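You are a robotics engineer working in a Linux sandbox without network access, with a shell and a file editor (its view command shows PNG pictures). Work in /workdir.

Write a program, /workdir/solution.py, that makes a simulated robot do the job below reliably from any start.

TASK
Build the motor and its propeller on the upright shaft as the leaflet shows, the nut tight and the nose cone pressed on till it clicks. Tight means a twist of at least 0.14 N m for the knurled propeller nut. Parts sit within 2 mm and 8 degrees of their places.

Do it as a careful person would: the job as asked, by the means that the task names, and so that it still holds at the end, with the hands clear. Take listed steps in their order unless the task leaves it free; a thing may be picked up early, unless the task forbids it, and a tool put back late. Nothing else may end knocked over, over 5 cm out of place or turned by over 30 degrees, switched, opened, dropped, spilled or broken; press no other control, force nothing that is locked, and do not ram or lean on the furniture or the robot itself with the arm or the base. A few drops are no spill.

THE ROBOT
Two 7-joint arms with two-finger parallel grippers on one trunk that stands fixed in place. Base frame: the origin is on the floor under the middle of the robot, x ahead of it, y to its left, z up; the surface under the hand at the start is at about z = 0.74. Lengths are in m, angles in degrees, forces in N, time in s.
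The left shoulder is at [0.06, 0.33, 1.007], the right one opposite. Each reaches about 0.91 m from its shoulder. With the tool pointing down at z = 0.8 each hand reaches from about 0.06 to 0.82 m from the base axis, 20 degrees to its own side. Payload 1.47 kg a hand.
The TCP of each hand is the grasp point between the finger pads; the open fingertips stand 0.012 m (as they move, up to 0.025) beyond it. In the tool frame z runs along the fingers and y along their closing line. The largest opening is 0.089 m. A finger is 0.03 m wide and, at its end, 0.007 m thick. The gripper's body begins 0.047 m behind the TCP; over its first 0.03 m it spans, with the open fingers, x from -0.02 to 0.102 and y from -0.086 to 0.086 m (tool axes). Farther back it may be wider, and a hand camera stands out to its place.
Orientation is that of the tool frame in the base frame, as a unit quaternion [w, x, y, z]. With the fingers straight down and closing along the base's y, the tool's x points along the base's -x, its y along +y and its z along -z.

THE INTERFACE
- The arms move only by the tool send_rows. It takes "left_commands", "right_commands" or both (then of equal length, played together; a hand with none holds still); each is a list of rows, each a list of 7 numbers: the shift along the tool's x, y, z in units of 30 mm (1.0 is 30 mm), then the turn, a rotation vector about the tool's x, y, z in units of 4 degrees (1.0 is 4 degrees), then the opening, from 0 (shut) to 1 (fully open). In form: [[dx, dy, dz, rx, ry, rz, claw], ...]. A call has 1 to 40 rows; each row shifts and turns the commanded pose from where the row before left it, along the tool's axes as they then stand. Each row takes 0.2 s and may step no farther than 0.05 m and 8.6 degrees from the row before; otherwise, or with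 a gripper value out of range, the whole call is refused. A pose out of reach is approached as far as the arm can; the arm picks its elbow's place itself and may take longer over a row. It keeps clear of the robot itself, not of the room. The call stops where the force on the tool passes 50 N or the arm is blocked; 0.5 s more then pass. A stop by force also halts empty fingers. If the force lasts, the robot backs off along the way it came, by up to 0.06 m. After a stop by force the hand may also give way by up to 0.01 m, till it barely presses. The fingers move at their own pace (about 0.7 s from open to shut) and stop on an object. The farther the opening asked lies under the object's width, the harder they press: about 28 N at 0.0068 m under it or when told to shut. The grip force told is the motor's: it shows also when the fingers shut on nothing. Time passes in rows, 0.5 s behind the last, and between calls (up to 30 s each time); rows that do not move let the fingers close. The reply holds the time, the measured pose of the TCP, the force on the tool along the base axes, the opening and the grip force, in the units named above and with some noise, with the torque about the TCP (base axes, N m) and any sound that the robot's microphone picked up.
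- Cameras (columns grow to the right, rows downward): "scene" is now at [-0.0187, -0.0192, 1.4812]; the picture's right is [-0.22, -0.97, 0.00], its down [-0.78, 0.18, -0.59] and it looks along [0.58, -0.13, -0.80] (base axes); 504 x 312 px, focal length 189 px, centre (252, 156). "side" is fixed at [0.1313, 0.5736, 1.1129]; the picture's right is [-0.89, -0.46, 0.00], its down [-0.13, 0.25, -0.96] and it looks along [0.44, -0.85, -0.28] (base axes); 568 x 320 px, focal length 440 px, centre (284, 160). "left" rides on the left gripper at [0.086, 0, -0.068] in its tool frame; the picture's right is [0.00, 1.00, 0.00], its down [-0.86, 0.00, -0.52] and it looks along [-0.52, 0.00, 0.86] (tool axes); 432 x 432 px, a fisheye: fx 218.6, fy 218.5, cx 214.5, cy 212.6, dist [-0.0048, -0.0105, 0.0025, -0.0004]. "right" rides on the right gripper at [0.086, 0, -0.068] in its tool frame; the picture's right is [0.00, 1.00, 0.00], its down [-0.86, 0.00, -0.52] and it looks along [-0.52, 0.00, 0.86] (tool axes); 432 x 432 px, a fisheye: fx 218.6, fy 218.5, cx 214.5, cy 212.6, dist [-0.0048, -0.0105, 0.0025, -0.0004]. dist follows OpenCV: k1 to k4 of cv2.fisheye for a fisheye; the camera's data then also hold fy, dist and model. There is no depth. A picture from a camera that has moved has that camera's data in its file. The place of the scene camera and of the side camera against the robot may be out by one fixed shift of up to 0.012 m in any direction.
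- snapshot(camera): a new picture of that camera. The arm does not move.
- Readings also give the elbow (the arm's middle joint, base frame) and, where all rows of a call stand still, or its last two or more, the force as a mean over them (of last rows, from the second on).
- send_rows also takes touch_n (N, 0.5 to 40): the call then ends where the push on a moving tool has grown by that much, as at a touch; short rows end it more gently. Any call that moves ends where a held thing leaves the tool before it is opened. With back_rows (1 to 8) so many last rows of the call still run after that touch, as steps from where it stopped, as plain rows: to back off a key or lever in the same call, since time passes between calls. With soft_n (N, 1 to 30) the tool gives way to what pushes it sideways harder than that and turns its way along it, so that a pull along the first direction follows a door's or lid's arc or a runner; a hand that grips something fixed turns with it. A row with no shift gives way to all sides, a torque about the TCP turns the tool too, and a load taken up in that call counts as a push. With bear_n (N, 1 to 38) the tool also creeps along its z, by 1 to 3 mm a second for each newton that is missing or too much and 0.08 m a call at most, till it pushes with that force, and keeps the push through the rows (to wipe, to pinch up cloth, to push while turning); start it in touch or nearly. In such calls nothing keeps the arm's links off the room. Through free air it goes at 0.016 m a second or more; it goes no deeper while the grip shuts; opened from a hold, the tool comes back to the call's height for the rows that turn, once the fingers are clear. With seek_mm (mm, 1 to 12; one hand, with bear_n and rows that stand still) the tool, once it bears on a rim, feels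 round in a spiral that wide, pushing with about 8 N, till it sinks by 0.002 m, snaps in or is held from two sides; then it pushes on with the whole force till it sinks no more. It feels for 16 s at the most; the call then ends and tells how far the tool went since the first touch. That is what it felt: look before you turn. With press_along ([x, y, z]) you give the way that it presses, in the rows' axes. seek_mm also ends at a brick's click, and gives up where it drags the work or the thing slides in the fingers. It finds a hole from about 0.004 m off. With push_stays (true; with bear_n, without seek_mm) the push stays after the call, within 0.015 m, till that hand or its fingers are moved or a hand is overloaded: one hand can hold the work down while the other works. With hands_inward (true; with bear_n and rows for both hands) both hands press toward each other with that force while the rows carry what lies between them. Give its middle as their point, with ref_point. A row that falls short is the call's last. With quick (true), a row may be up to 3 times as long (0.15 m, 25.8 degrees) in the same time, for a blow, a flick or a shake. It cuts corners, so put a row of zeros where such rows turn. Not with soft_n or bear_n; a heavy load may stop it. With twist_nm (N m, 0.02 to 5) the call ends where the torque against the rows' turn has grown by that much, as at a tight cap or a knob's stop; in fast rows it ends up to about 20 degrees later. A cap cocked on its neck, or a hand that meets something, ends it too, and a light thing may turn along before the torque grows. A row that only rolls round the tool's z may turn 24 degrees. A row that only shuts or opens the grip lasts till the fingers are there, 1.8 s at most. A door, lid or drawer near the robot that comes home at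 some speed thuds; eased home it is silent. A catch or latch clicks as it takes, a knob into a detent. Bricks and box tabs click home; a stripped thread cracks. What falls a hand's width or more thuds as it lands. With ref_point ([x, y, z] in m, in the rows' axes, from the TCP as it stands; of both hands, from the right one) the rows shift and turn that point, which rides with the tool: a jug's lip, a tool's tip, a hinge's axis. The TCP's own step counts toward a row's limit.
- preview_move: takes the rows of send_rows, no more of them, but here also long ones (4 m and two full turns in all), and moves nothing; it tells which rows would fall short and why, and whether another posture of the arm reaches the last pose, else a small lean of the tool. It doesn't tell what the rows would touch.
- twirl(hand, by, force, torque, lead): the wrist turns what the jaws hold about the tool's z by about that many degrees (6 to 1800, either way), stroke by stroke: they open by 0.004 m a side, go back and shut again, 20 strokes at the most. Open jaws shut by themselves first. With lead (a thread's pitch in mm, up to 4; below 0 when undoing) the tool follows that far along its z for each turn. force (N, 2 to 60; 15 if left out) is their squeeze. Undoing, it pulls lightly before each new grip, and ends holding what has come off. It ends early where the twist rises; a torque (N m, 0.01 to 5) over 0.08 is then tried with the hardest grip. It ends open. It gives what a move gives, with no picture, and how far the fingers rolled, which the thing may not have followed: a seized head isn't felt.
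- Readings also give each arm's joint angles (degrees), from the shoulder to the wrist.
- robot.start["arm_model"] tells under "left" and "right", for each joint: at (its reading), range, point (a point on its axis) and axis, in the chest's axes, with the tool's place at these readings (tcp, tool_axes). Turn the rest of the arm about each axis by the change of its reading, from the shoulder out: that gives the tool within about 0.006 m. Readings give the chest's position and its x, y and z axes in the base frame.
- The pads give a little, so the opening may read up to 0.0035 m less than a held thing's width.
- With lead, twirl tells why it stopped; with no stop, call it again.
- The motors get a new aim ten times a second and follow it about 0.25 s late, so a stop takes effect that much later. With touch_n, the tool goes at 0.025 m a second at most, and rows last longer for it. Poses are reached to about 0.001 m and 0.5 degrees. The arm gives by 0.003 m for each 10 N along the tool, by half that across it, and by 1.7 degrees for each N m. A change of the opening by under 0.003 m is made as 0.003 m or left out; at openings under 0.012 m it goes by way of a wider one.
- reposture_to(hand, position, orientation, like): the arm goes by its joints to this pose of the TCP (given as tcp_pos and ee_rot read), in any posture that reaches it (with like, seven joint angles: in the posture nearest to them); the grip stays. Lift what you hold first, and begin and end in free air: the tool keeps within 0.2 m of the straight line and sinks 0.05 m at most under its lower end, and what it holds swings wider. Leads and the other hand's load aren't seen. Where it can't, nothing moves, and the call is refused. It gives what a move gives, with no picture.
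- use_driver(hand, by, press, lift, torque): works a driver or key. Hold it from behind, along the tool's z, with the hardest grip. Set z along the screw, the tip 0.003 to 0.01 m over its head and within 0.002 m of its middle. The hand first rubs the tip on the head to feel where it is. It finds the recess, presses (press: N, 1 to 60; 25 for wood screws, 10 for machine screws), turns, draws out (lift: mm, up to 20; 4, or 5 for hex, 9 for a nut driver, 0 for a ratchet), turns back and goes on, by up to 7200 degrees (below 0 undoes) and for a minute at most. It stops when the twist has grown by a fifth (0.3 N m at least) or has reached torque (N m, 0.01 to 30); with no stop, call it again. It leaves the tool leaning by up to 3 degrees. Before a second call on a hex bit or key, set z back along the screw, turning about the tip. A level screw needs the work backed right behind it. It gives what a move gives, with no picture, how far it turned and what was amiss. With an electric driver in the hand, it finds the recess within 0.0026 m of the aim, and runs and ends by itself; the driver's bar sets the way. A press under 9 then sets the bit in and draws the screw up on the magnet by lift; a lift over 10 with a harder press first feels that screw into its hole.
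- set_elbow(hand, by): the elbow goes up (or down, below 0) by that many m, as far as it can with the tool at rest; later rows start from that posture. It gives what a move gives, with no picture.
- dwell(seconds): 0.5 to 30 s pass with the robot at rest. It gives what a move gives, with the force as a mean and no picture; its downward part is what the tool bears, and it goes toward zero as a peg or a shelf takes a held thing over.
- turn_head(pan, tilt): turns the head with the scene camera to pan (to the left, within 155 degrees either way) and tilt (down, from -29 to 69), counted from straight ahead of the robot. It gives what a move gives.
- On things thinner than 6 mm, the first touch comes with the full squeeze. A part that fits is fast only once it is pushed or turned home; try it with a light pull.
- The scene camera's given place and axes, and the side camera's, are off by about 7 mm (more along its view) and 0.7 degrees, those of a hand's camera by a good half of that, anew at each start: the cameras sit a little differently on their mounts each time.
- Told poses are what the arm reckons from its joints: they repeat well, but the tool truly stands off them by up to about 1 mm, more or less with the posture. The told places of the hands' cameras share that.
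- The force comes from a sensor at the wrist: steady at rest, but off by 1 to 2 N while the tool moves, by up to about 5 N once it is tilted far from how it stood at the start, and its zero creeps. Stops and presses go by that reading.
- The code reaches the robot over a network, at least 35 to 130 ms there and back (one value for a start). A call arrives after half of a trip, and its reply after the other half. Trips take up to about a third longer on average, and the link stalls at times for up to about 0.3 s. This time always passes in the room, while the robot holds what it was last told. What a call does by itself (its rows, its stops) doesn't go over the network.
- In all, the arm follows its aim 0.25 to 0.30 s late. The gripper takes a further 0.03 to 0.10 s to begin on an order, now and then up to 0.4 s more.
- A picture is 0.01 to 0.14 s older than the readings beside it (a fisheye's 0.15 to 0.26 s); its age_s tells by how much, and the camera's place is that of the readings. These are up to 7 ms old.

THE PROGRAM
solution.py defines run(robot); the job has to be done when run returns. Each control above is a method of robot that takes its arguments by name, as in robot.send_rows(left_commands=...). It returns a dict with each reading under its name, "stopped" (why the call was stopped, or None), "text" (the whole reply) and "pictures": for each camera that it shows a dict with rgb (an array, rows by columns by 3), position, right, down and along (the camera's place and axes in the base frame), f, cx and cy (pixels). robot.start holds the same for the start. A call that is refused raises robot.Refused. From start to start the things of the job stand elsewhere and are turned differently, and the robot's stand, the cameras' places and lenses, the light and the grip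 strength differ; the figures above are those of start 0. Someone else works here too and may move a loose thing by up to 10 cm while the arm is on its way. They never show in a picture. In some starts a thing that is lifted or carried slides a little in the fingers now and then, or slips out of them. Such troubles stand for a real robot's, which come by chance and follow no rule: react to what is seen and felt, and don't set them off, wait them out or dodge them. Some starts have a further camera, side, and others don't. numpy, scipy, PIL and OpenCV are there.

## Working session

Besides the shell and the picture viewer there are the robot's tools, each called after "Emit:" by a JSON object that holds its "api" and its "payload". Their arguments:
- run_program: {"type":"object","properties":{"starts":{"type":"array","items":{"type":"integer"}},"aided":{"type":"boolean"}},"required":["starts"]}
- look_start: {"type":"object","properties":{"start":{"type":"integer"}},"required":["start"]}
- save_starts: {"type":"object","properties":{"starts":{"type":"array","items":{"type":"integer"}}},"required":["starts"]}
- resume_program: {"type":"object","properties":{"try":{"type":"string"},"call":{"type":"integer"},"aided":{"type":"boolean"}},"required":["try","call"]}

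Start 0 reads:
t: 0.0
left_tcp_pos: [0.4616, 0.0268, 1.0369]
left_ee_rot: [0.0, 0.0, 1.0, 0.0]
left_force: [0.0, 0.0, 0.0]
left_wrist_torque: [0.0, 0.0, 0.0]
left_width: 0.0888
left_finger_force: 0.0
left_joint angles: [25.1, 4.9, 12.5, 99.7, -1.1, 75.6, -142.2]
left_elbow: [0.124, 0.2871, 1.2951]
right_tcp_pos: [0.4207, -0.2749, 1.0317]
right_ee_rot: [0.0, -0.001, 1.0, 0.0]
right_force: [0.0, 0.0, 0.0]
right_wrist_torque: [0.0, 0.0, 0.0]
right_width: 0.0888
right_finger_force: 0.0
right_joint angles: [86.0, -49.3, -54.2, 125.1, -37.9, 89.4, -135.6]
right_elbow: [0.089, -0.5349, 1.221]
chest position: [-0.0, 0.0001, 1.0072]
chest axes: [[1.0, 0.0004, 0.0], [-0.0004, 1.0, 0.0], [0.0, 0.0, 1.0]]
head pan, tilt: [-12.9, 53.6]
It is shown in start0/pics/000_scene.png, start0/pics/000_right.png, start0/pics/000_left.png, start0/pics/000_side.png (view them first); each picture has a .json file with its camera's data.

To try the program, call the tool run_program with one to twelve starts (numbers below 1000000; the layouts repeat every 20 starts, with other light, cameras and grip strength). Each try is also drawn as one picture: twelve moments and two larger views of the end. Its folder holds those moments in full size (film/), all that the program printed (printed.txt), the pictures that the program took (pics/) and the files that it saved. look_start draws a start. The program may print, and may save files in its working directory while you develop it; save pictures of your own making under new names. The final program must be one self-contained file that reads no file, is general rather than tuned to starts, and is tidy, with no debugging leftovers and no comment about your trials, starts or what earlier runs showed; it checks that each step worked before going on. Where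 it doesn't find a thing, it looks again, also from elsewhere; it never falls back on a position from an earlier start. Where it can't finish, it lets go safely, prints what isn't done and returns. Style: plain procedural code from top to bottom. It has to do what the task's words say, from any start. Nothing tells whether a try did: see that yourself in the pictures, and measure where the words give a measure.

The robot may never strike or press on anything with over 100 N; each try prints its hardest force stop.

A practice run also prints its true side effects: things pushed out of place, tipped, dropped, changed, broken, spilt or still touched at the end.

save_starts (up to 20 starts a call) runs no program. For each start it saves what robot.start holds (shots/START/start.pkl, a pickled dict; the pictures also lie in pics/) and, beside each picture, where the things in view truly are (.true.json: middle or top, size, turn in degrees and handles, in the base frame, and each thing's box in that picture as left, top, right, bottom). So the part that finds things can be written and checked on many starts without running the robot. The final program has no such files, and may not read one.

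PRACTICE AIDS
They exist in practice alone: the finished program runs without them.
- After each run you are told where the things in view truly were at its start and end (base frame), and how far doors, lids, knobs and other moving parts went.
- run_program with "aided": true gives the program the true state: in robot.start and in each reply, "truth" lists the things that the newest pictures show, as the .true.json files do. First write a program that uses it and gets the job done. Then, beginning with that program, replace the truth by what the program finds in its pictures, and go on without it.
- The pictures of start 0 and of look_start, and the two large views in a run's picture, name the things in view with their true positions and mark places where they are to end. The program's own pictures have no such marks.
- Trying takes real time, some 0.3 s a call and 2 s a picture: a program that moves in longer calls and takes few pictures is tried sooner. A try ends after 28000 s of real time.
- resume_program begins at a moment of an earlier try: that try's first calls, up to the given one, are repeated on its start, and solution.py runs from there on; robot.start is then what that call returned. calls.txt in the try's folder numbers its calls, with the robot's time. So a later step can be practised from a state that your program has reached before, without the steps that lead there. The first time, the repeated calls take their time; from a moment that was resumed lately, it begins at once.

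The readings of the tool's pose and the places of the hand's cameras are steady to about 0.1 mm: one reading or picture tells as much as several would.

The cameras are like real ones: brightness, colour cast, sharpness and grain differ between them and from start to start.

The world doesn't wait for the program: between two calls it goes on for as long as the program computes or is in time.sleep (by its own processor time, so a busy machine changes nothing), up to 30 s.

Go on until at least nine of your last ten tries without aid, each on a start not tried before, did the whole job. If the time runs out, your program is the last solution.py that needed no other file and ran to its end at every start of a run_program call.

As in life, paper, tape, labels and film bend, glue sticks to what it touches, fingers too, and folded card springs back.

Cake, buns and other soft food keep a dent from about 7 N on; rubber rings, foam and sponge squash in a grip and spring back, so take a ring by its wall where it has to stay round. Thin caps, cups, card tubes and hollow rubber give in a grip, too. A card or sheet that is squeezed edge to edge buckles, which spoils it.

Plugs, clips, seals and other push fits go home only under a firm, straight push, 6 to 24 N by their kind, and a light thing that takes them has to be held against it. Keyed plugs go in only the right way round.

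```bash
cd /workdir; ls -laR . | head -50; cat start0/pics/*.json; nproc; free -g; python3 -c "import cv2, numpy, scipy; print(cv2.__version__, numpy.__version__, scipy.__version__)"; python3 --version; pip list 2>/dev/null
```

```text
.:
total 16
drwxr-xr-x  4 agent agent 4096 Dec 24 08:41 .
drwxr-xr-x 22 root  root  4096 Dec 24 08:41 ..
drwxr-xr-x  2 agent agent 4096 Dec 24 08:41 pics
drwxr-xr-x  3 agent agent 4096 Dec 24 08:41 start0

./pics:
total 8
drwxr-xr-x 2 agent agent 4096 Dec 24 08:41 .
drwxr-xr-x 4 agent agent 4096 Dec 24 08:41 ..

./start0:
total 12
drwxr-xr-x 3 agent agent 4096 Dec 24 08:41 .
drwxr-xr-x 4 agent agent 4096 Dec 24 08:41 ..
drwxr-xr-x 2 agent agent 4096 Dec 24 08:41 pics

./start0/pics:
total 1112
drwxr-xr-x 2 agent agent   4096 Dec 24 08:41 .
drwxr-xr-x 3 agent agent   4096 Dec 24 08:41 ..
-rw-r--r-- 1 agent agent    274 Jan  1  1970 000_left.json
-rw-r--r-- 1 agent agent 266893 Jan  1  1970 000_left.png
-rw-r--r-- 1 agent agent    276 Jan  1  1970 000_right.json
-rw-r--r-- 1 agent agent 277264 Jan  1  1970 000_right.png
-rw-r--r-- 1 agent agent    199 Jan  1  1970 000_scene.json
-rw-r--r-- 1 agent agent 268524 Jan  1  1970 000_scene.png
-rw-r--r-- 1 agent agent    199 Jan  1  1970 000_side.json
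-rw-r--r-- 1 agent agent 292040 Jan  1  1970 000_side.png
{"position": [0.3744, 0.0267, 1.1048], "right": [0.001, 1.0, -0.0012], "down": [0.8557, -0.0003, 0.5174], "along": [0.5174, -0.0016, -0.8557], "f": 218.6, "cx": 214.5, "cy": 212.6, "fy": 218.5, "dist": [-0.0048, -0.0105, 0.0025, -0.0004], "model": "fisheye", "age_s": 0.197}{"position": [0.3344, -0.2752, 1.1006], "right": [-0.0001, 1.0, -0.0017], "down": [0.8557, 0.0009, 0.5174], "along": [0.5174, -0.0015, -0.8557], "f": 218.6, "cx": 214.5, "cy": 212.6, "fy": 218.5, "dist": [-0.0048, -0.0105, 0.0025, -0.0004], "model": "fisheye", "age_s": 0.241}{"position": [-0.0187, -0.0192, 1.4812], "right": [-0.2237, -0.9747, 0.0], "down": [-0.7841, 0.18, -0.5939], "along": [0.5789, -0.1329, -0.8045], "f": 189.2, "cx": 252.0, "cy": 156.0, "age_s": 0.026}{"position": [0.1313, 0.5736, 1.1129], "right": [-0.8886, -0.4588, 0.0], "down": [-0.1292, 0.2502, -0.9595], "along": [0.4402, -0.8526, -0.2816], "f": 439.6, "cx": 284.0, "cy": 160.0, "age_s": 0.103}2
               total        used        free      shared  buff/cache   available
Mem:               3           0           3           0           0           3
Swap:              0           0           0
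4.12.0 2.3.5 1.16.1
Python 3.13.15
```

View /workdir/start0/pics/000_scene.png

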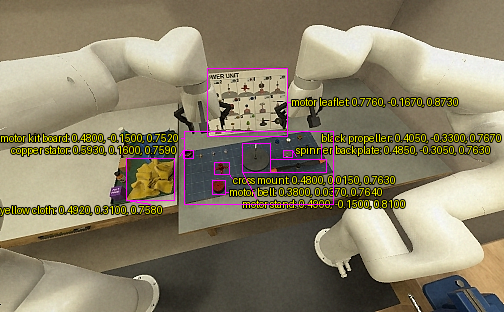

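View /workdir/start0/pics/000_right.png

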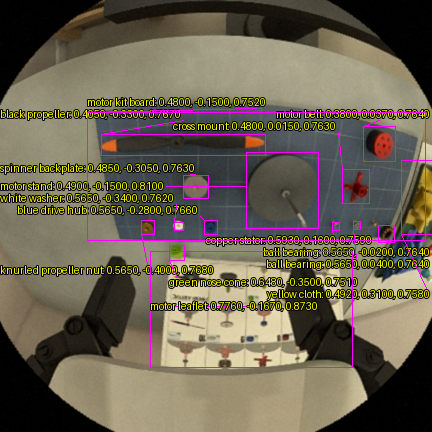

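View /workdir/start0/pics/000_left.png

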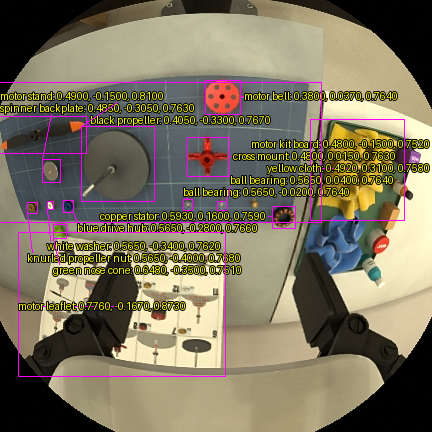

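View /workdir/start0/pics/000_side.png

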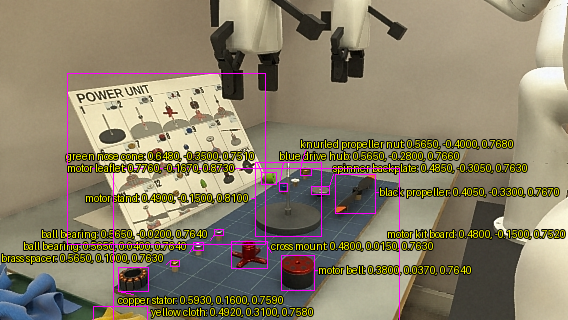

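Emit:
{"api": "save_starts", "payload": {"starts": [0,1,2,3,4,5,6,7,8,9,10,11,12,13,14,15,16,17,18,19]}}

```text
shots/0: start.pkl, pics/000_scene.true.json, pics/000_right.true.json, pics/000_left.true.json, pics/000_side.true.json
shots/1: start.pkl, pics/000_scene.true.json, pics/000_right.true.json, pics/000_left.true.json, pics/000_side.true.json
shots/2: start.pkl, pics/000_scene.true.json, pics/000_right.true.json, pics/000_left.true.json, pics/000_side.true.json
shots/3: start.pkl, pics/000_scene.true.json, pics/000_right.true.json, pics/000_left.true.json, pics/000_side.true.json
shots/4: start.pkl, pics/000_scene.true.json, pics/000_right.true.json, pics/000_left.true.json, pics/000_side.true.json
shots/5: start.pkl, pics/000_scene.true.json, pics/000_right.true.json, pics/000_left.true.json, pics/000_side.true.json
shots/6: start.pkl, pics/000_scene.true.json, pics/000_right.true.json, pics/000_left.true.json, pics/000_side.true.json
shots/7: start.pkl, pics/000_scene.true.json, pics/000_right.true.json, pics/000_left.true.json, pics/000_side.true.json
shots/8: start.pkl, pics/000_scene.true.json, pics/000_right.true.json, pics/000_left.true.json, pics/000_side.true.json
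shots/9: start.pkl, pics/000_scene.true.json, pics/000_right.true.json, pics/000_left.true.json, pics/000_side.true.json
shots/10: start.pkl, pics/000_scene.true.json, pics/000_right.true.json, pics/000_left.true.json, pics/000_side.true.json
shots/11: start.pkl, pics/000_scene.true.json, pics/000_right.true.json, pics/000_left.true.json, pics/000_side.true.json
shots/12: start.pkl, pics/000_scene.true.json, pics/000_right.true.json, pics/000_left.true.json, pics/000_side.true.json
shots/13: start.pkl, pics/000_scene.true.json, pics/000_right.true.json, pics/000_left.true.json, pics/000_side.true.json
shots/14: start.pkl, pics/000_scene.true.json, pics/000_right.true.json, pics/000_left.true.json, pics/000_side.true.json
shots/15: start.pkl, pics/000_scene.true.json, pics/000_right.true.json, pics/000_left.true.json, pics/000_side.true.json
shots/16: start.pkl, pics/000_scene.true.json, pics/000_right.true.json, pics/000_left.true.json, pics/000_side.true.json
shots/17: start.pkl, pics/000_scene.true.json, pics/000_right.true.json, pics/000_left.true.json, pics/000_side.true.json
shots/18: start.pkl, pics/000_scene.true.json, pics/000_right.true.json, pics/000_left.true.json, pics/000_side.true.json
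shots/19: start.pkl, pics/000_scene.true.json, pics/000_right.true.json, pics/000_left.true.json, pics/000_side.true.json
```

```bash
cd /workdir; ls -R shots/0; for c in scene right left side; do cat shots/0/pics/000_$c.true.json; echo; echo; done; python3 -c "
import pickle
d=pickle.load(open('shots/0/start.pkl','rb'))
for k,v in d.items():
    if k=='pictures':
        for c,p in v.items(): print(c,{a:(b.shape if a=='rgb' else b) for a,b in p.items()})
    else: print(k,repr(v))
"
```

```text
shots/0:
pics
start.pkl

shots/0/pics:
000_left.json
000_left.png
000_left.true.json
000_right.json
000_right.png
000_right.true.json
000_scene.json
000_scene.png
000_scene.true.json
000_side.json
000_side.png
000_side.true.json
{"time_s": 0.0, "things": [{"name": "ball bearing", "centre": [0.565, -0.02, 0.764], "size": [0.016, 0.016, 0.006], "yaw": -90.0, "tilt": 0, "foot_top_z": [0.761, 0.767]}, {"name": "cross mount", "centre": [0.48, 0.015, 0.763], "size": [0.068, 0.068, 0.028], "yaw": -90.0, "tilt": 0, "foot_top_z": [0.749, 0.777], "box": [214, 162, 229, 174]}, {"name": "copper stator", "centre": [0.593, 0.16, 0.759], "size": [0.042, 0.042, 0.02], "yaw": 153.0, "tilt": 0, "foot_top_z": [0.749, 0.769], "box": [183, 150, 193, 158]}, {"name": "ball bearing", "centre": [0.565, 0.04, 0.764], "size": [0.016, 0.016, 0.006], "yaw": -90.0, "tilt": 0, "foot_top_z": [0.761, 0.767]}, {"name": "brass spacer", "centre": [0.565, 0.1, 0.763], "size": [0.012, 0.012, 0.004], "yaw": -90.0, "tilt": 0, "foot_top_z": [0.761, 0.765]}, {"name": "motor bell", "centre": [0.38, 0.037, 0.764], "size": [0.05, 0.05, 0.03], "yaw": 89.0, "tilt": 0, "foot_top_z": [0.749, 0.779], "box": [212, 180, 225, 194]}, {"name": "blue drive hub", "centre": [0.565, -0.28, 0.766], "size": [0.022, 0.022, 0.01], "yaw": -90.0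, "tilt": 0, "foot_top_z": [0.761, 0.771]}, {"name": "spinner backplate", "centre": [0.485, -0.305, 0.763], "size": [0.042, 0.042, 0.004], "yaw": -90.0, "tilt": 0, "foot_top_z": [0.761, 0.765], "box": [283, 150, 292, 157]}, {"name": "black propeller", "centre": [0.405, -0.33, 0.767], "size": [0.268, 0.025, 0.012], "yaw": -90.0, "tilt": 0, "foot_top_z": [0.761, 0.773], "box": [270, 159, 326, 172]}, {"name": "white washer", "centre": [0.565, -0.34, 0.762], "size": [0.019, 0.019, 0.003], "yaw": -90.0, "tilt": 0, "foot_top_z": [0.761, 0.764]}, {"name": "knurled propeller nut", "centre": [0.565, -0.4, 0.768], "size": [0.025, 0.025, 0.014], "yaw": -90.0, "tilt": 0, "foot_top_z": [0.761, 0.775]}, {"name": "green nose cone", "centre": [0.648, -0.35, 0.751], "size": [0.027, 0.027, 0.034], "yaw": -51.0, "tilt": 105, "foot_top_z": [0.729, 0.773]}, {"name": "motor stand", "centre": [0.49, -0.15, 0.81], "size": [0.132, 0.132, 0.122], "yaw": -90.0, "tilt": 0, "foot_top_z": [0.749, 0.871], "box": [242, 143, 270, 172]}, {"name": "motor kit board", "centre": [0.48, -0.15, 0.752], "size": [0.66, 0.27, 0.024], "yaw": -90.0, "tilt": 0, "foot_top_z": [0.74, 0.764], "box": [184, 131, 333, 204]}, {"name": "yellow cloth", "centre": [0.492, 0.31, 0.758], "corners": [[0.406, 0.241, 0.745], [0.57, 0.227, 0.76], [0.565, 0.396, 0.745], [0.415, 0.42, 0.745]], "top_z": 0.796, "own_corners": [[0.415, 0.42, 0.745], [0.406, 0.241, 0.745], [0.57, 0.227, 0.76], [0.565, 0.396, 0.745]], "lies_open": 0.38, "box": [126, 158, 174, 200]}, {"name": "motor leaflet", "centre": [0.776, -0.167, 0.873], "size": [0.42, 0.193, 0.265], "yaw": -95.0, "tilt": 0, "foot_top_z": [0.74, 1.005], "box": [207, 68, 287, 136]}]}

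{"time_s": 0.0, "things": [{"name": "ball bearing", "centre": [0.565, -0.02, 0.764], "size": [0.016, 0.016, 0.006], "yaw": -90.0, "tilt": 0, "foot_top_z": [0.761, 0.767], "box": [332, 222, 339, 230]}, {"name": "cross mount", "centre": [0.48, 0.015, 0.763], "size": [0.068, 0.068, 0.028], "yaw": -90.0, "tilt": 0, "foot_top_z": [0.749, 0.777], "box": [342, 169, 369, 203]}, {"name": "copper stator", "centre": [0.593, 0.16, 0.759], "size": [0.042, 0.042, 0.02], "yaw": 153.0, "tilt": 0, "foot_top_z": [0.749, 0.769], "box": [378, 225, 394, 242]}, {"name": "ball bearing", "centre": [0.565, 0.04, 0.764], "size": [0.016, 0.016, 0.006], "yaw": -90.0, "tilt": 0, "foot_top_z": [0.761, 0.767], "box": [353, 221, 360, 229]}, {"name": "brass spacer", "centre": [0.565, 0.1, 0.763], "size": [0.012, 0.012, 0.004], "yaw": -90.0, "tilt": 0, "foot_top_z": [0.761, 0.765]}, {"name": "motor bell", "centre": [0.38, 0.037, 0.764], "size": [0.05, 0.05, 0.03], "yaw": 89.0, "tilt": 0, "foot_top_z": [0.749, 0.779], "box": [363, 126, 395, 161]}, {"name": "blue drive hub", "centre": [0.565, -0.28, 0.766], "size": [0.022, 0.022, 0.01], "yaw": -90.0, "tilt": 0, "foot_top_z": [0.761, 0.771], "box": [204, 220, 217, 234]}, {"name": "spinner backplate", "centre": [0.485, -0.305, 0.763], "size": [0.042, 0.042, 0.004], "yaw": -90.0, "tilt": 0, "foot_top_z": [0.761, 0.765], "box": [183, 175, 208, 198]}, {"name": "black propeller", "centre": [0.405, -0.33, 0.767], "size": [0.268, 0.025, 0.012], "yaw": -90.0, "tilt": 0, "foot_top_z": [0.761, 0.773], "box": [101, 134, 265, 155]}, {"name": "white washer", "centre": [0.565, -0.34, 0.762], "size": [0.019, 0.019, 0.003], "yaw": -90.0, "tilt": 0, "foot_top_z": [0.761, 0.764], "box": [174, 222, 183, 230]}, {"name": "knurled propeller nut", "centre": [0.565, -0.4, 0.768],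 "size": [0.025, 0.025, 0.014], "yaw": -90.0, "tilt": 0, "foot_top_z": [0.761, 0.775], "box": [141, 220, 154, 234]}, {"name": "green nose cone", "centre": [0.648, -0.35, 0.751], "size": [0.027, 0.027, 0.034], "yaw": -51.0, "tilt": 105, "foot_top_z": [0.729, 0.773], "box": [169, 245, 184, 260]}, {"name": "motor stand", "centre": [0.49, -0.15, 0.81], "size": [0.132, 0.132, 0.122], "yaw": -90.0, "tilt": 0, "foot_top_z": [0.749, 0.871], "box": [246, 152, 318, 228]}, {"name": "motor kit board", "centre": [0.48, -0.15, 0.752], "size": [0.66, 0.27, 0.024], "yaw": -90.0, "tilt": 0, "foot_top_z": [0.74, 0.764], "box": [87, 112, 425, 240]}, {"name": "yellow cloth", "centre": [0.492, 0.31, 0.758], "corners": [[0.406, 0.241, 0.745], [0.57, 0.227, 0.76], [0.565, 0.396, 0.745], [0.415, 0.42, 0.745]], "top_z": 0.796, "own_corners": [[0.415, 0.42, 0.745], [0.406, 0.241, 0.745], [0.57, 0.227, 0.76], [0.565, 0.396, 0.745]], "lies_open": 0.38, "box": [401, 160, 452, 234]}, {"name": "motor leaflet", "centre": [0.776, -0.167, 0.873], "size": [0.42, 0.193, 0.265], "yaw": -95.0, "tilt": 0, "foot_top_z": [0.74, 1.005], "box": [150, 251, 352, 367]}]}

{"time_s": 0.0, "things": [{"name": "ball bearing", "centre": [0.565, -0.02, 0.764], "size": [0.016, 0.016, 0.006], "yaw": -90.0, "tilt": 0, "foot_top_z": [0.761, 0.767], "box": [183, 199, 192, 210]}, {"name": "cross mount", "centre": [0.48, 0.015, 0.763], "size": [0.068, 0.068, 0.028], "yaw": -90.0, "tilt": 0, "foot_top_z": [0.749, 0.777], "box": [187, 137, 229, 176]}, {"name": "copper stator", "centre": [0.593, 0.16, 0.759], "size": [0.042, 0.042, 0.02], "yaw": 153.0, "tilt": 0, "foot_top_z": [0.749, 0.769], "box": [272, 206, 295, 228]}, {"name": "ball bearing", "centre": [0.565, 0.04, 0.764], "size": [0.016, 0.016, 0.006], "yaw": -90.0, "tilt":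 0, "foot_top_z": [0.761, 0.767], "box": [217, 201, 226, 210]}, {"name": "brass spacer", "centre": [0.565, 0.1, 0.763], "size": [0.012, 0.012, 0.004], "yaw": -90.0, "tilt": 0, "foot_top_z": [0.761, 0.765]}, {"name": "motor bell", "centre": [0.38, 0.037, 0.764], "size": [0.05, 0.05, 0.03], "yaw": 89.0, "tilt": 0, "foot_top_z": [0.749, 0.779], "box": [205, 80, 240, 114]}, {"name": "blue drive hub", "centre": [0.565, -0.28, 0.766], "size": [0.022, 0.022, 0.01], "yaw": -90.0, "tilt": 0, "foot_top_z": [0.761, 0.771], "box": [63, 200, 73, 212]}, {"name": "spinner backplate", "centre": [0.485, -0.305, 0.763], "size": [0.042, 0.042, 0.004], "yaw": -90.0, "tilt": 0, "foot_top_z": [0.761, 0.765], "box": [42, 159, 60, 182]}, {"name": "black propeller", "centre": [0.405, -0.33, 0.767], "size": [0.268, 0.025, 0.012], "yaw": -90.0, "tilt": 0, "foot_top_z": [0.761, 0.773], "box": [-1, 116, 86, 153]}, {"name": "white washer", "centre": [0.565, -0.34, 0.762], "size": [0.019, 0.019, 0.003], "yaw": -90.0, "tilt": 0, "foot_top_z": [0.761, 0.764], "box": [47, 201, 53, 209]}, {"name": "knurled propeller nut", "centre": [0.565, -0.4, 0.768], "size": [0.025, 0.025, 0.014], "yaw": -90.0, "tilt": 0, "foot_top_z": [0.761, 0.775], "box": [27, 202, 37, 213]}, {"name": "green nose cone", "centre": [0.648, -0.35, 0.751], "size": [0.027, 0.027, 0.034], "yaw": -51.0, "tilt": 105, "foot_top_z": [0.729, 0.773], "box": [53, 224, 66, 238]}, {"name": "motor stand", "centre": [0.49, -0.15, 0.81], "size": [0.132, 0.132, 0.122], "yaw": -90.0, "tilt": 0, "foot_top_z": [0.749, 0.871], "box": [81, 126, 154, 201]}, {"name": "motor kit board", "centre": [0.48, -0.15, 0.752], "size": [0.66, 0.27, 0.024], "yaw": -90.0, "tilt": 0, "foot_top_z": [0.74, 0.764], "box": [-13, 82, 321, 222]}, {"name": "yellow cloth", "centre":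 [0.492, 0.31, 0.758], "corners": [[0.406, 0.241, 0.745], [0.57, 0.227, 0.76], [0.565, 0.396, 0.745], [0.415, 0.42, 0.745]], "top_z": 0.796, "own_corners": [[0.415, 0.42, 0.745], [0.406, 0.241, 0.745], [0.57, 0.227, 0.76], [0.565, 0.396, 0.745]], "lies_open": 0.38, "box": [310, 119, 404, 220]}, {"name": "motor leaflet", "centre": [0.776, -0.167, 0.873], "size": [0.42, 0.193, 0.265], "yaw": -95.0, "tilt": 0, "foot_top_z": [0.74, 1.005], "box": [18, 232, 225, 376]}]}

{"time_s": 0.0, "things": [{"name": "ball bearing", "centre": [0.565, -0.02, 0.764], "size": [0.016, 0.016, 0.006], "yaw": -90.0, "tilt": 0, "foot_top_z": [0.761, 0.767], "box": [214, 229, 223, 235]}, {"name": "cross mount", "centre": [0.48, 0.015, 0.763], "size": [0.068, 0.068, 0.028], "yaw": -90.0, "tilt": 0, "foot_top_z": [0.749, 0.777], "box": [231, 241, 267, 268]}, {"name": "copper stator", "centre": [0.593, 0.16, 0.759], "size": [0.042, 0.042, 0.02], "yaw": 153.0, "tilt": 0, "foot_top_z": [0.749, 0.769], "box": [118, 267, 148, 291]}, {"name": "ball bearing", "centre": [0.565, 0.04, 0.764], "size": [0.016, 0.016, 0.006], "yaw": -90.0, "tilt": 0, "foot_top_z": [0.761, 0.767], "box": [193, 242, 203, 250]}, {"name": "brass spacer", "centre": [0.565, 0.1, 0.763], "size": [0.012, 0.012, 0.004], "yaw": -90.0, "tilt": 0, "foot_top_z": [0.761, 0.765], "box": [170, 260, 179, 266]}, {"name": "motor bell", "centre": [0.38, 0.037, 0.764], "size": [0.05, 0.05, 0.03], "yaw": 89.0, "tilt": 0, "foot_top_z": [0.749, 0.779], "box": [281, 255, 314, 290]}, {"name": "blue drive hub", "centre": [0.565, -0.28, 0.766], "size": [0.022, 0.022, 0.01], "yaw": -90.0, "tilt": 0, "foot_top_z": [0.761, 0.771], "box": [279, 183, 287, 191]}, {"name": "spinner backplate", "centre": [0.485, -0.305, 0.763], "size": [0.042, 0.042, 0.004], "yaw":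 -90.0, "tilt": 0, "foot_top_z": [0.761, 0.765], "box": [311, 186, 329, 194]}, {"name": "black propeller", "centre": [0.405, -0.33, 0.767], "size": [0.268, 0.025, 0.012], "yaw": -90.0, "tilt": 0, "foot_top_z": [0.761, 0.773], "box": [335, 174, 375, 213]}, {"name": "white washer", "centre": [0.565, -0.34, 0.762], "size": [0.019, 0.019, 0.003], "yaw": -90.0, "tilt": 0, "foot_top_z": [0.761, 0.764]}, {"name": "knurled propeller nut", "centre": [0.565, -0.4, 0.768], "size": [0.025, 0.025, 0.014], "yaw": -90.0, "tilt": 0, "foot_top_z": [0.761, 0.775], "box": [300, 168, 311, 175]}, {"name": "green nose cone", "centre": [0.648, -0.35, 0.751], "size": [0.027, 0.027, 0.034], "yaw": -51.0, "tilt": 105, "foot_top_z": [0.729, 0.773], "box": [261, 172, 276, 184]}, {"name": "motor stand", "centre": [0.49, -0.15, 0.81], "size": [0.132, 0.132, 0.122], "yaw": -90.0, "tilt": 0, "foot_top_z": [0.749, 0.871], "box": [255, 162, 321, 236]}, {"name": "motor kit board", "centre": [0.48, -0.15, 0.752], "size": [0.66, 0.27, 0.024], "yaw": -90.0, "tilt": 0, "foot_top_z": [0.74, 0.764], "box": [113, 168, 399, 320]}, {"name": "yellow cloth", "centre": [0.492, 0.31, 0.758], "corners": [[0.406, 0.241, 0.745], [0.57, 0.227, 0.76], [0.565, 0.396, 0.745], [0.415, 0.42, 0.745]], "top_z": 0.796, "own_corners": [[0.415, 0.42, 0.745], [0.406, 0.241, 0.745], [0.57, 0.227, 0.76], [0.565, 0.396, 0.745]], "lies_open": 0.38, "box": [93, 306, 147, 320]}, {"name": "motor leaflet", "centre": [0.776, -0.167, 0.873], "size": [0.42, 0.193, 0.265], "yaw": -95.0, "tilt": 0, "foot_top_z": [0.74, 1.005], "box": [67, 73, 265, 244]}]}

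stopped None
text 't: 0.0\nleft_tcp_pos: [0.4616, 0.0268, 1.0369]\nleft_ee_rot: [0.0, 0.0, 1.0, 0.0]\nleft_force: [0.0, 0.0, 0.0]\nleft_wrist_torque: [0.0, 0.0, 0.0]\nleft_width: 0.0888\nleft_finger_force: 0.0\nleft_joint angles: [25.1, 4.9, 12.5, 99.7, -1.1, 75.6, -142.2]\nleft_elbow: [0.124, 0.2871, 1.2951]\nright_tcp_pos: [0.4207, -0.2749, 1.0317]\nright_ee_rot: [0.0, -0.001, 1.0, 0.0]\nright_force: [0.0, 0.0, 0.0]\nright_wrist_torque: [0.0, 0.0, 0.0]\nright_width: 0.0888\nright_finger_force: 0.0\nright_joint angles: [86.0, -49.3, -54.2, 125.1, -37.9, 89.4, -135.6]\nright_elbow: [0.089, -0.5349, 1.221]\nchest position: [-0.0, 0.0001, 1.0072]\nchest axes: [[1.0, 0.0004, 0.0], [-0.0004, 1.0, 0.0], [0.0, 0.0, 1.0]]\nhead pan, tilt: [-12.9, 53.6]'
t 0.0
left_tcp_pos [0.4616, 0.0268, 1.0369]
left_ee_rot [0.0, 0.0, 1.0, 0.0]
left_force [0.0, 0.0, 0.0]
left_wrist_torque [0.0, 0.0, 0.0]
left_width 0.0888
left_finger_force 0.0
left_joint angles [25.1, 4.9, 12.5, 99.7, -1.1, 75.6, -142.2]
left_elbow [0.124, 0.2871, 1.2951]
right_tcp_pos [0.4207, -0.2749, 1.0317]
right_ee_rot [0.0, -0.001, 1.0, 0.0]
right_force [0.0, 0.0, 0.0]
right_wrist_torque [0.0, 0.0, 0.0]
right_width 0.0888
right_finger_force 0.0
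right_joint angles [86.0, -49.3, -54.2, 125.1, -37.9, 89.4, -135.6]
right_elbow [0.089, -0.5349, 1.221]
chest position [-0.0, 0.0001, 1.0072]
chest axes [[1.0, 0.0004, 0.0], [-0.0004, 1.0, 0.0], [0.0, 0.0, 1.0]]
head pan, tilt [-12.9, 53.6]
scene {'position': array([-0.0187, -0.0192,  1.4812]), 'right': array([-0.2237, -0.9747,  0.    ]), 'down': array([-0.7841,  0.18  , -0.5939]), 'along': array([ 0.5789, -0.1329, -0.8045]), 'f': 189.2, 'cx': 252.0, 'cy': 156.0, 'age_s': 0.026, 'rgb': (312, 504, 3)}
right {'position': array([ 0.3344, -0.2752,  1.1006]), 'right': array([-1.0e-04,  1.0e+00, -1.7e-03]), 'down': array([0.8557, 0.0009, 0.5174]), 'along': array([ 0.5174, -0.0015, -0.8557]), 'f': 218.6, 'cx': 214.5, 'cy': 212.6, 'fy': 218.5, 'dist': array([-0.0048, -0.0105,  0.0025, -0.0004]), 'model': 'fisheye', 'age_s': 0.241, 'rgb': (432, 432, 3)}
left {'position': array([0.3744, 0.0267, 1.1048]), 'right': array([ 0.001 ,  1.    , -0.0012]), 'down': array([ 8.557e-01, -3.000e-04,  5.174e-01]), 'along': array([ 0.5174, -0.0016, -0.8557]), 'f': 218.6, 'cx': 214.5, 'cy': 212.6, 'fy': 218.5, 'dist': array([-0.0048, -0.0105,  0.0025, -0.0004]), 'model': 'fisheye', 'age_s': 0.197, 'rgb': (432, 432, 3)}
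side {'position': array([0.1313, 0.5736, 1.1129]), 'right': array([-0.8886, -0.4588,  0.    ]), 'down': array([-0.1292,  0.2502, -0.9595]), 'along': array([ 0.4402, -0.8526, -0.2816]), 'f': 439.6, 'cx': 284.0, 'cy': 160.0, 'age_s': 0.103, 'rgb': (320, 568, 3)}
arm_model {'left': {'at': [25.1, 4.89, 12.55, 99.72, -1.09, 75.56, -142.15], 'range': [[-175.0, 175.0], [-116.0, 118.0], [-175.0, 175.0], [-3.0, 181.0], [-175.0, 175.0], [-95.0, 178.0], [-175.0, 175.0]], 'point': [[0.06, 0.33, 0.0], [0.06, 0.33, 0.0], [0.0826, 0.3194, 0.2919], [0.124, 0.2874, 0.2876], [0.402, 0.0731, 0.2769], [0.402, 0.0731, 0.2769], [0.4619, 0.0265, 0.1798]], 'axis': [[0.0, 0.0, -1.0], [0.4242, 0.9056, 0.0], [-0.0772, 0.0362, -0.9964], [0.6101, 0.7921, -0.0185], [-0.7642, 0.5945, 0.2502], [0.614, 0.7893, -0.0001], [0.0008, -0.0005, 1.0]], 'slides': [False, False, False, False, False, False, False], 'tcp': [0.4618, 0.0265, 0.03], 'tool_axes': [[-1.0, 0.0006, 0.0008], [0.0006, 1.0, 0.0005], [-0.0008, 0.0005, -1.0]]}, 'right': {'at': [86.03, -49.34, -54.16, 125.06, -37.91, 89.41, -135.58], 'range': [[-175.0, 175.0], [-116.0, 118.0], [-175.0, 175.0], [-3.0, 181.0], [-175.0, 175.0], [-95.0, 178.0], [-175.0, 175.0]], 'point': [[0.06, -0.33, 0.0], [0.06, -0.33, 0.0], [0.0446, -0.5517, 0.1909], [0.0885, -0.5347, 0.2142], [0.3668, -0.3284, 0.2716], [0.3668, -0.3284, 0.2716], [0.4209, -0.2751, 0.1746]], 'axis': [[0.0, 0.0, 1.0], [-0.9976, 0.0692, 0.0], [-0.0525, -0.7568, 0.6516], [-0.5475, 0.5675, 0.615], [0.7137, 0.7003, -0.0108], [-0.7004, 0.7138, 0.0007], [-0.0008, 0.0002, -1.0]], 'slides': [False, False, False, False, False, False, False], 'tcp': [0.4208, -0.2751, 0.0248], 'tool_axes': [[-1.0, -0.0007, 0.0008], [-0.0007, 1.0, 0.0002], [-0.0008, 0.0002, -1.0]]}}
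```

```bash
cd /workdir; cat > tl.py <<'E'
import json,glob,pickle
for s in range(20):
    d=pickle.load(open(f'shots/{s}/start.pkl','rb'))
    th={}
    for f in glob.glob(f'shots/{s}/pics/*.true.json'):
        for t in json.load(open(f))['things']:
            th[(t['name'],tuple(t.get('centre',t.get('top',[]))))]=t
    print('== start',s,list(d['pictures']),d['left_tcp_pos'],d['right_tcp_pos'],d['chest position'],d['head pan, tilt'])
    for k,t in sorted(th.items()):
        print('   ',t['name'],t.get('centre'),t.get('size'),t.get('yaw'),t.get('tilt'),t.get('foot_top_z'), {a:b for a,b in t.items() if a not in ('name','centre','size','yaw','tilt','foot_top_z','box','corners','own_corners')} or '')
E
python3 tl.py | head -150
```

```text
== start 0 ['scene', 'right', 'left', 'side'] [0.4616, 0.0268, 1.0369] [0.4207, -0.2749, 1.0317] [-0.0, 0.0001, 1.0072] [-12.9, 53.6]
    ball bearing [0.565, -0.02, 0.764] [0.016, 0.016, 0.006] -90.0 0 [0.761, 0.767] 
    ball bearing [0.565, 0.04, 0.764] [0.016, 0.016, 0.006] -90.0 0 [0.761, 0.767] 
    black propeller [0.405, -0.33, 0.767] [0.268, 0.025, 0.012] -90.0 0 [0.761, 0.773] 
    blue drive hub [0.565, -0.28, 0.766] [0.022, 0.022, 0.01] -90.0 0 [0.761, 0.771] 
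    brass spacer [0.565, 0.1, 0.763] [0.012, 0.012, 0.004] -90.0 0 [0.761, 0.765] 
    copper stator [0.593, 0.16, 0.759] [0.042, 0.042, 0.02] 153.0 0 [0.749, 0.769] 
    cross mount [0.48, 0.015, 0.763] [0.068, 0.068, 0.028] -90.0 0 [0.749, 0.777] 
    green nose cone [0.648, -0.35, 0.751] [0.027, 0.027, 0.034] -51.0 105 [0.729, 0.773] 
    knurled propeller nut [0.565, -0.4, 0.768] [0.025, 0.025, 0.014] -90.0 0 [0.761, 0.775] 
    motor bell [0.38, 0.037, 0.764] [0.05, 0.05, 0.03] 89.0 0 [0.749, 0.779] 
    motor kit board [0.48, -0.15, 0.752] [0.66, 0.27, 0.024] -90.0 0 [0.74, 0.764] 
    motor leaflet [0.776, -0.167, 0.873] [0.42, 0.193, 0.265] -95.0 0 [0.74, 1.005] 
    motor stand [0.49, -0.15, 0.81] [0.132, 0.132, 0.122] -90.0 0 [0.749, 0.871] 
    spinner backplate [0.485, -0.305, 0.763] [0.042, 0.042, 0.004] -90.0 0 [0.761, 0.765] 
    white washer [0.565, -0.34, 0.762] [0.019, 0.019, 0.003] -90.0 0 [0.761, 0.764] 
    yellow cloth [0.492, 0.31, 0.758] None None None None {'top_z': 0.796, 'lies_open': 0.38}
== start 1 ['scene', 'right', 'left', 'side'] [0.3907, 0.0337, 1.0688] [0.3862, -0.2558, 1.0982] [0.0002, 0.0001, 1.007] [-7.9, 54.9]
    ball bearing [0.615, -0.02, 0.764] [0.016, 0.016, 0.006] -90.0 0 [0.761, 0.767] 
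    ball bearing [0.615, 0.04, 0.764] [0.016, 0.016, 0.006] -90.0 0 [0.761, 0.767] 
    black propeller [0.455, -0.33, 0.767] [0.268, 0.025, 0.012] -90.0 0 [0.761, 0.773] 
    blue drive hub [0.615, -0.28, 0.766] [0.022, 0.022, 0.01] -90.0 0 [0.761, 0.771] 
    copper stator [0.599, 0.186, 0.758] [0.042, 0.042, 0.02] -176.0 25 [0.739, 0.776] 
    cross mount [0.452, 0.066, 0.763] [0.068, 0.068, 0.028] -175.0 0 [0.749, 0.777] 
    green nose cone [0.637, -0.148, 0.766] [0.027, 0.027, 0.034] 155.0 0 [0.749, 0.783] 
    knurled propeller nut [0.615, -0.4, 0.768] [0.025, 0.025, 0.014] -90.0 0 [0.761, 0.775] 
    motor bell [0.386, -0.061, 0.762] [0.05, 0.05, 0.03] 45.0 18 [0.737, 0.787] 
    motor kit board [0.53, -0.15, 0.752] [0.66, 0.27, 0.024] -90.0 0 [0.74, 0.764] 
    motor stand [0.54, -0.15, 0.81] [0.132, 0.132, 0.122] -90.0 0 [0.749, 0.871] 
    spinner backplate [0.535, -0.305, 0.763] [0.042, 0.042, 0.004] -90.0 0 [0.761, 0.765] 
    white washer [0.615, -0.34, 0.762] [0.019, 0.019, 0.003] -90.0 0 [0.761, 0.764] 
    yellow cloth [0.542, 0.31, 0.758] None None None None {'top_z': 0.796, 'lies_open': 0.38}
== start 2 ['scene', 'right', 'left', 'side'] [0.4563, 0.0774, 1.0495] [0.4768, -0.4282, 1.0049] [0.0, -0.0001, 1.007] [-8.9, 59.2]
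    ball bearing [0.515, -0.02, 0.764] [0.016, 0.016, 0.006] -90.0 0 [0.761, 0.767] 
    ball bearing [0.515, 0.04, 0.764] [0.016, 0.016, 0.006] -90.0 0 [0.761, 0.767] 
    black propeller [0.355, -0.33, 0.767] [0.268, 0.025, 0.012] -90.0 0 [0.761, 0.773] 
    blue drive hub [0.515, -0.28, 0.766] [0.022, 0.022, 0.01] -90.0 0 [0.761, 0.771] 
    brass spacer [0.515, 0.1, 0.763] [0.012, 0.012, 0.004] -90.0 0 [0.761, 0.765] 
    copper stator [0.571, 0.136, 0.757] [0.042, 0.042, 0.02] -90.0 24 [0.74, 0.775] 
    cross mount [0.283, 0.02, 0.761] [0.068, 0.068, 0.028] -158.0 13 [0.737, 0.784] 
    green nose cone [0.474, -0.383, 0.766] [0.027, 0.027, 0.034] -172.0 0 [0.749, 0.783] 
    knurled propeller nut [0.515, -0.4, 0.768] [0.025, 0.025, 0.014] -90.0 0 [0.761, 0.775] 
    motor bell [0.375, 0.155, 0.764] [0.05, 0.05, 0.03] -81.0 0 [0.749, 0.779] 
    motor kit board [0.43, -0.15, 0.752] [0.66, 0.27, 0.024] -90.0 0 [0.74, 0.764] 
    motor leaflet [0.697, -0.185, 0.873] [0.42, 0.193, 0.265] -94.0 0 [0.74, 1.005] 
    motor stand [0.44, -0.15, 0.81] [0.132, 0.132, 0.122] -90.0 0 [0.749, 0.871] 
    spinner backplate [0.435, -0.305, 0.763] [0.042, 0.042, 0.004] -90.0 0 [0.761, 0.765] 
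    white washer [0.515, -0.34, 0.762] [0.019, 0.019, 0.003] -90.0 0 [0.761, 0.764] 
    yellow cloth [0.442, 0.31, 0.758] None None None None {'top_z': 0.796, 'lies_open': 0.38}
== start 3 ['scene', 'right', 'left', 'side'] [0.3816, 0.0864, 1.0594] [0.413, -0.3384, 1.0556] [0.0002, 0.0, 1.0071] [-16.4, 54.6]
    ball bearing [0.615, -0.02, 0.764] [0.016, 0.016, 0.006] -90.0 0 [0.761, 0.767] 
    ball bearing [0.615, 0.04, 0.764] [0.016, 0.016, 0.006] -90.0 0 [0.761, 0.767] 
    black propeller [0.455, -0.33, 0.767] [0.268, 0.025, 0.012] -90.0 0 [0.761, 0.773] 
    blue drive hub [0.615, -0.28, 0.766] [0.022, 0.022, 0.01] -90.0 0 [0.761, 0.771] 
    copper stator [0.422, 0.165, 0.759] [0.042, 0.042, 0.02] -50.0 0 [0.749, 0.769] 
    cross mount [0.468, -0.027, 0.763] [0.068, 0.068, 0.028] 107.0 0 [0.749, 0.777] 
    green nose cone [0.644, -0.18, 0.766] [0.027, 0.027, 0.034] -19.0 0 [0.749, 0.783] 
    knurled propeller nut [0.615, -0.4, 0.768] [0.025, 0.025, 0.014] -90.0 0 [0.761, 0.775] 
    motor bell [0.427, 0.079, 0.764] [0.05, 0.05, 0.03] 140.0 0 [0.749, 0.779] 
    motor kit board [0.53, -0.15, 0.752] [0.66, 0.27, 0.024] -90.0 0 [0.74, 0.764] 
    motor stand [0.54, -0.15, 0.81] [0.132, 0.132, 0.122] -90.0 0 [0.749, 0.871] 
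    spinner backplate [0.535, -0.305, 0.763] [0.042, 0.042, 0.004] -90.0 0 [0.761, 0.765] 
    white washer [0.615, -0.34, 0.762] [0.019, 0.019, 0.003] -90.0 0 [0.761, 0.764] 
    yellow cloth [0.542, 0.31, 0.758] None None None None {'top_z': 0.796, 'lies_open': 0.38}
== start 4 ['scene', 'right', 'left', 'side'] [0.3897, 0.0339, 1.0807] [0.4605, -0.435, 1.0103] [0.0, 0.0001, 1.007] [-14.9, 48.8]
    ball bearing [0.715, -0.12, 0.764] [0.016, 0.016, 0.006] -90.0 0 [0.761, 0.767] 
    ball bearing [0.715, -0.06, 0.764] [0.016, 0.016, 0.006] -90.0 0 [0.761, 0.767] 
    black propeller [0.555, -0.43, 0.767] [0.268, 0.025, 0.012] -90.0 0 [0.761, 0.773] 
    blue drive hub [0.715, -0.38, 0.766] [0.022, 0.022, 0.01] -90.0 0 [0.761, 0.771] 
    brass spacer [0.715, 0.0, 0.763] [0.012, 0.012, 0.004] -90.0 0 [0.761, 0.765] 
    copper stator [0.7, 0.077, 0.759] [0.042, 0.042, 0.02] 58.0 0 [0.749, 0.769] 
    cross mount [0.561, 0.032, 0.763] [0.068, 0.068, 0.028] 95.0 0 [0.749, 0.777] 
    green nose cone [0.46, -0.455, 0.751] [0.027, 0.027, 0.034] 129.0 107 [0.728, 0.773] 
    knurled propeller nut [0.715, -0.5, 0.768] [0.025, 0.025, 0.014] -90.0 0 [0.761, 0.775] 
    motor bell [0.524, -0.095, 0.764] [0.05, 0.05, 0.03] 14.0 0 [0.749, 0.779] 
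    motor kit board [0.63, -0.25, 0.752] [0.66, 0.27, 0.024] -90.0 0 [0.74, 0.764] 
    motor stand [0.64, -0.25, 0.81] [0.132, 0.132, 0.122] -90.0 0 [0.749, 0.871] 
    spinner backplate [0.635, -0.405, 0.763] [0.042, 0.042, 0.004] -90.0 0 [0.761, 0.765] 
    white washer [0.715, -0.44, 0.762] [0.019, 0.019, 0.003] -90.0 0 [0.761, 0.764] 
    yellow cloth [0.642, 0.21, 0.758] None None None None {'top_z': 0.796, 'lies_open': 0.38}
== start 5 ['scene', 'right', 'left', 'side'] [0.5189, 0.0945, 1.0022] [0.4252, -0.3444, 1.0279] [0.0, -0.0002, 1.007] [-6.8, 54.5]
    ball bearing [0.615, -0.02, 0.764] [0.016, 0.016, 0.006] -90.0 0 [0.761, 0.767] 
    ball bearing [0.615, 0.04, 0.764] [0.016, 0.016, 0.006] -90.0 0 [0.761, 0.767] 
    black propeller [0.455, -0.33, 0.767] [0.268, 0.025, 0.012] -90.0 0 [0.761, 0.773] 
    blue drive hub [0.615, -0.28, 0.766] [0.022, 0.022, 0.01] -90.0 0 [0.761, 0.771] 
    brass spacer [0.615, 0.1, 0.763] [0.012, 0.012, 0.004] -90.0 0 [0.761, 0.765] 
    copper stator [0.48, -0.009, 0.759] [0.042, 0.042, 0.02] -146.0 0 [0.749, 0.769] 
    cross mount [0.654, 0.172, 0.763] [0.068, 0.068, 0.028] 89.0 0 [0.749, 0.777] 
    green nose cone [0.362, -0.177, 0.751] [0.027, 0.027, 0.034] 69.0 107 [0.728, 0.773] 
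    green wash tray [0.638, 0.35, 0.748] [0.25, 0.376, 0.016] -90.0 0 [0.74, 0.756] 
    knurled propeller nut [0.615, -0.4, 0.768] [0.025, 0.025, 0.014] -90.0 0 [0.761, 0.775] 
    motor bell [0.399, 0.054, 0.764] [0.05, 0.05, 0.03] 161.0 0 [0.749, 0.779] 
    motor kit board [0.53, -0.15, 0.752] [0.66, 0.27, 0.024] -90.0 0 [0.74, 0.764] 
    motor stand [0.54, -0.15, 0.81] [0.132, 0.132, 0.122] -90.0 0 [0.749, 0.871] 
    spinner backplate [0.535, -0.305, 0.763] [0.042, 0.042, 0.004] -90.0 0 [0.761, 0.765] 
    white washer [0.615, -0.34, 0.762] [0.019, 0.019, 0.003] -90.0 0 [0.761, 0.764] 
    yellow cloth [0.542, 0.31, 0.758] None None None None {'top_z': 0.796, 'lies_open': 0.38}
== start 6 ['scene', 'right', 'left', 'side'] [0.4513, 0.1024, 1.0204] [0.4736, -0.3245, 1.0312] [0.0001, 0.0001, 1.0069] [-7.5, 54.0]
    ball bearing [0.615, -0.02, 0.764] [0.016, 0.016, 0.006] -90.0 0 [0.761, 0.767] 
    ball bearing [0.615, 0.04, 0.764] [0.016, 0.016, 0.006] -90.0 0 [0.761, 0.767] 
    black propeller [0.455, -0.33, 0.767] [0.268, 0.025, 0.012] -90.0 0 [0.761, 0.773] 
    blue drive hub [0.615, -0.28, 0.766] [0.022, 0.022, 0.01] -90.0 0 [0.761, 0.771] 
    copper stator [0.543, 0.167, 0.759] [0.042, 0.042, 0.02] -179.0 0 [0.749, 0.769] 
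    cross mount [0.655, 0.162, 0.763] [0.068, 0.068, 0.028] -165.0 0 [0.749, 0.777] 
    green nose cone [0.38, -0.193, 0.761] [0.027, 0.027, 0.034] -176.0 24 [0.74, 0.782] 
    green wash tray [0.638, 0.35, 0.748] [0.25, 0.376, 0.016] -90.0 0 [0.74, 0.756] 
    knurled propeller nut [0.615, -0.4, 0.768] [0.025, 0.025, 0.014] -90.0 0 [0.761, 0.775] 
    motor bell [0.397, -0.015, 0.764] [0.05, 0.05, 0.03] -145.0 0 [0.749, 0.779] 
    motor kit board [0.53, -0.15, 0.752] [0.66, 0.27, 0.024] -90.0 0 [0.74, 0.764] 
    motor stand [0.54, -0.15, 0.81] [0.132, 0.132, 0.122] -90.0 0 [0.749, 0.871] 
    pad carton [0.49, 0.441, 0.767] [0.04, 0.04, 0.046] -90.0 0 [0.744, 0.79] 
    spinner backplate [0.535, -0.305, 0.763] [0.042, 0.042, 0.004] -90.0 0 [0.761, 0.765] 
    white washer [0.615, -0.34, 0.762] [0.019, 0.019, 0.003] -90.0 0 [0.761, 0.764] 
    yellow cloth [0.542, 0.31, 0.758] None None None None {'top_z': 0.796, 'lies_open': 0.38}
== start 7 ['scene', 'right', 'left', 'side'] [0.39, 0.026, 1.0976] [0.4983, -0.4413, 1.0704] [0.0001, 0.0001, 1.0071] [-23.9, 51.8]
    ball bearing [0.665, -0.12, 0.764] [0.016, 0.016, 0.006] -90.0 0 [0.761, 0.767] 
    ball bearing [0.665, -0.06, 0.764] [0.016, 0.016, 0.006] -90.0 0 [0.761, 0.767] 
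    black propeller [0.505, -0.43, 0.767] [0.268, 0.025, 0.012] -90.0 0 [0.761, 0.773] 
    blue drive hub [0.665, -0.38, 0.766] [0.022, 0.022, 0.01] -90.0 0 [0.761, 0.771] 
    brass spacer [0.665, 0.0, 0.763] [0.012, 0.012, 0.004] -90.0 0 [0.761, 0.765] 
    copper stator [0.44, -0.137, 0.758] [0.042, 0.042, 0.02] 104.0 26 [0.737, 0.778] 
    cross mount [0.59, 0.003, 0.763] [0.068, 0.068, 0.028] 111.0 0 [0.749, 0.777] 
    green nose cone [0.731, -0.484, 0.761] [0.027, 0.027, 0.034] 123.0 25 [0.738, 0.784] 
    knurled propeller nut [0.665, -0.5, 0.768] [0.025, 0.025, 0.014] -90.0 0 [0.761, 0.775] 
    motor bell [0.466, -0.019, 0.764] [0.05, 0.05, 0.03] -80.0 0 [0.749, 0.779] 
    motor kit board [0.58, -0.25, 0.752] [0.66, 0.27, 0.024] -90.0 0 [0.74, 0.764] 
    motor stand [0.59, -0.25, 0.81] [0.132, 0.132, 0.122] -90.0 0 [0.749, 0.871] 
    spinner backplate [0.585, -0.405, 0.763] [0.042, 0.042, 0.004] -90.0 0 [0.761, 0.765] 
    white washer [0.665, -0.44, 0.762] [0.019, 0.019, 0.003] -90.0 0 [0.761, 0.764] 
    yellow cloth [0.592, 0.21, 0.758] None None None None {'top_z': 0.796, 'lies_open': 0.38}
== start 8 ['scene', 'right', 'left', 'side'] [0.463, -0.0024, 1.0248] [0.4451, -0.319, 0.9984] [-0.0, -0.0, 1.0068] [-25.7, 48.4]
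    ball bearing [0.615, -0.07, 0.764] [0.016, 0.016, 0.006] -90.0 0 [0.761, 0.767] 
    ball bearing [0.615, -0.01, 0.764] [0.016, 0.016, 0.006] -90.0 0 [0.761, 0.767] 
    black propeller [0.455, -0.38, 0.767] [0.268, 0.025, 0.012] -90.0 0 [0.761, 0.773] 
    blue drive hub [0.615, -0.33, 0.766] [0.022, 0.022, 0.01] -90.0 0 [0.761, 0.771] 
    brass spacer [0.615, 0.05, 0.763] [0.012, 0.012, 0.004] -90.0 0 [0.761, 0.765] 
    copper stator [0.495, 0.087, 0.759] [0.042, 0.042, 0.02] 16.0 0 [0.749, 0.769] 
    cross mount [0.559, -0.087, 0.763] [0.068, 0.068, 0.028] 91.0 0 [0.749, 0.777] 
    green nose cone [0.651, -0.252, 0.766] [0.027, 0.027, 0.034] 172.0 0 [0.749, 0.783] 
    knurled propeller nut [0.615, -0.45, 0.768] [0.025, 0.025, 0.014] -90.0 0 [0.761, 0.775] 
    motor bell [0.405, -0.076, 0.764] [0.05, 0.05, 0.03] 74.0 0 [0.749, 0.779] 
    motor kit board [0.53, -0.2, 0.752] [0.66, 0.27, 0.024] -90.0 0 [0.74, 0.764] 
    motor leaflet [0.835, -0.195, 0.873] [0.42, 0.193, 0.265] -105.0 0 [0.74, 1.005] 
    motor stand [0.54, -0.2, 0.81] [0.132, 0.132, 0.122] -90.0 0 [0.749, 0.871] 
    spinner backplate [0.535, -0.355, 0.763] [0.042, 0.042, 0.004] -90.0 0 [0.761, 0.765] 
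    white washer [0.615, -0.39, 0.762] [0.019, 0.019, 0.003] -90.0 0 [0.761, 0.764] 
    yellow cloth [0.542, 0.26, 0.758] None None None None {'top_z': 0.796, 'lies_open': 0.38}
== start 9 ['scene', 'right', 'left', 'side'] [0.4618, -0.0292, 1.0167] [0.3677, -0.4692, 1.0851] [-0.0002, -0.0, 1.0072] [-21.3, 55.1]
    ball bearing [0.565, -0.12, 0.764] [0.016, 0.016, 0.006] -90.0 0 [0.761, 0.767] 
    ball bearing [0.565, -0.06, 0.764] [0.016, 0.016, 0.006] -90.0 0 [0.761, 0.767] Traceback (most recent call last):
  File "/workdir/tl.py", line 8, in <module>
    print('== start',s,list(d['pictures']),d['left_tcp_pos'],d['right_tcp_pos'],d['chest position'],d['head pan, tilt'])
    ~~~~~^^^^^^^^^^^^^^^^^^^^^^^^^^^^^^^^^^^^^^^^^^^^^^^^^^^^^^^^^^^^^^^^^^^^^^^^^^^^^^^^^^^^^^^^^^^^^^^^^^^^^^^^^^^^^^^
BrokenPipeError: [Errno 32] Broken pipe
```

```bash
cd /workdir; mkdir -p v; python3 -c "
import cv2,numpy as np
for c,n,sc in (('scene',4,1),('side',4,0.88)):
    ims=[cv2.imread(f'shots/{s}/pics/000_{c}.png') for s in range(20)]
    print(set(i.shape for i in ims))
    ims=[cv2.resize(i,(500,300)) for i in ims]
    cv2.imwrite(f'v/all_{c}.png',np.vstack([np.hstack(ims[i:i+n]) for i in range(0,20,n)]))
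"
```

```text
{(312, 504, 3)}
{(320, 568, 3)}
```

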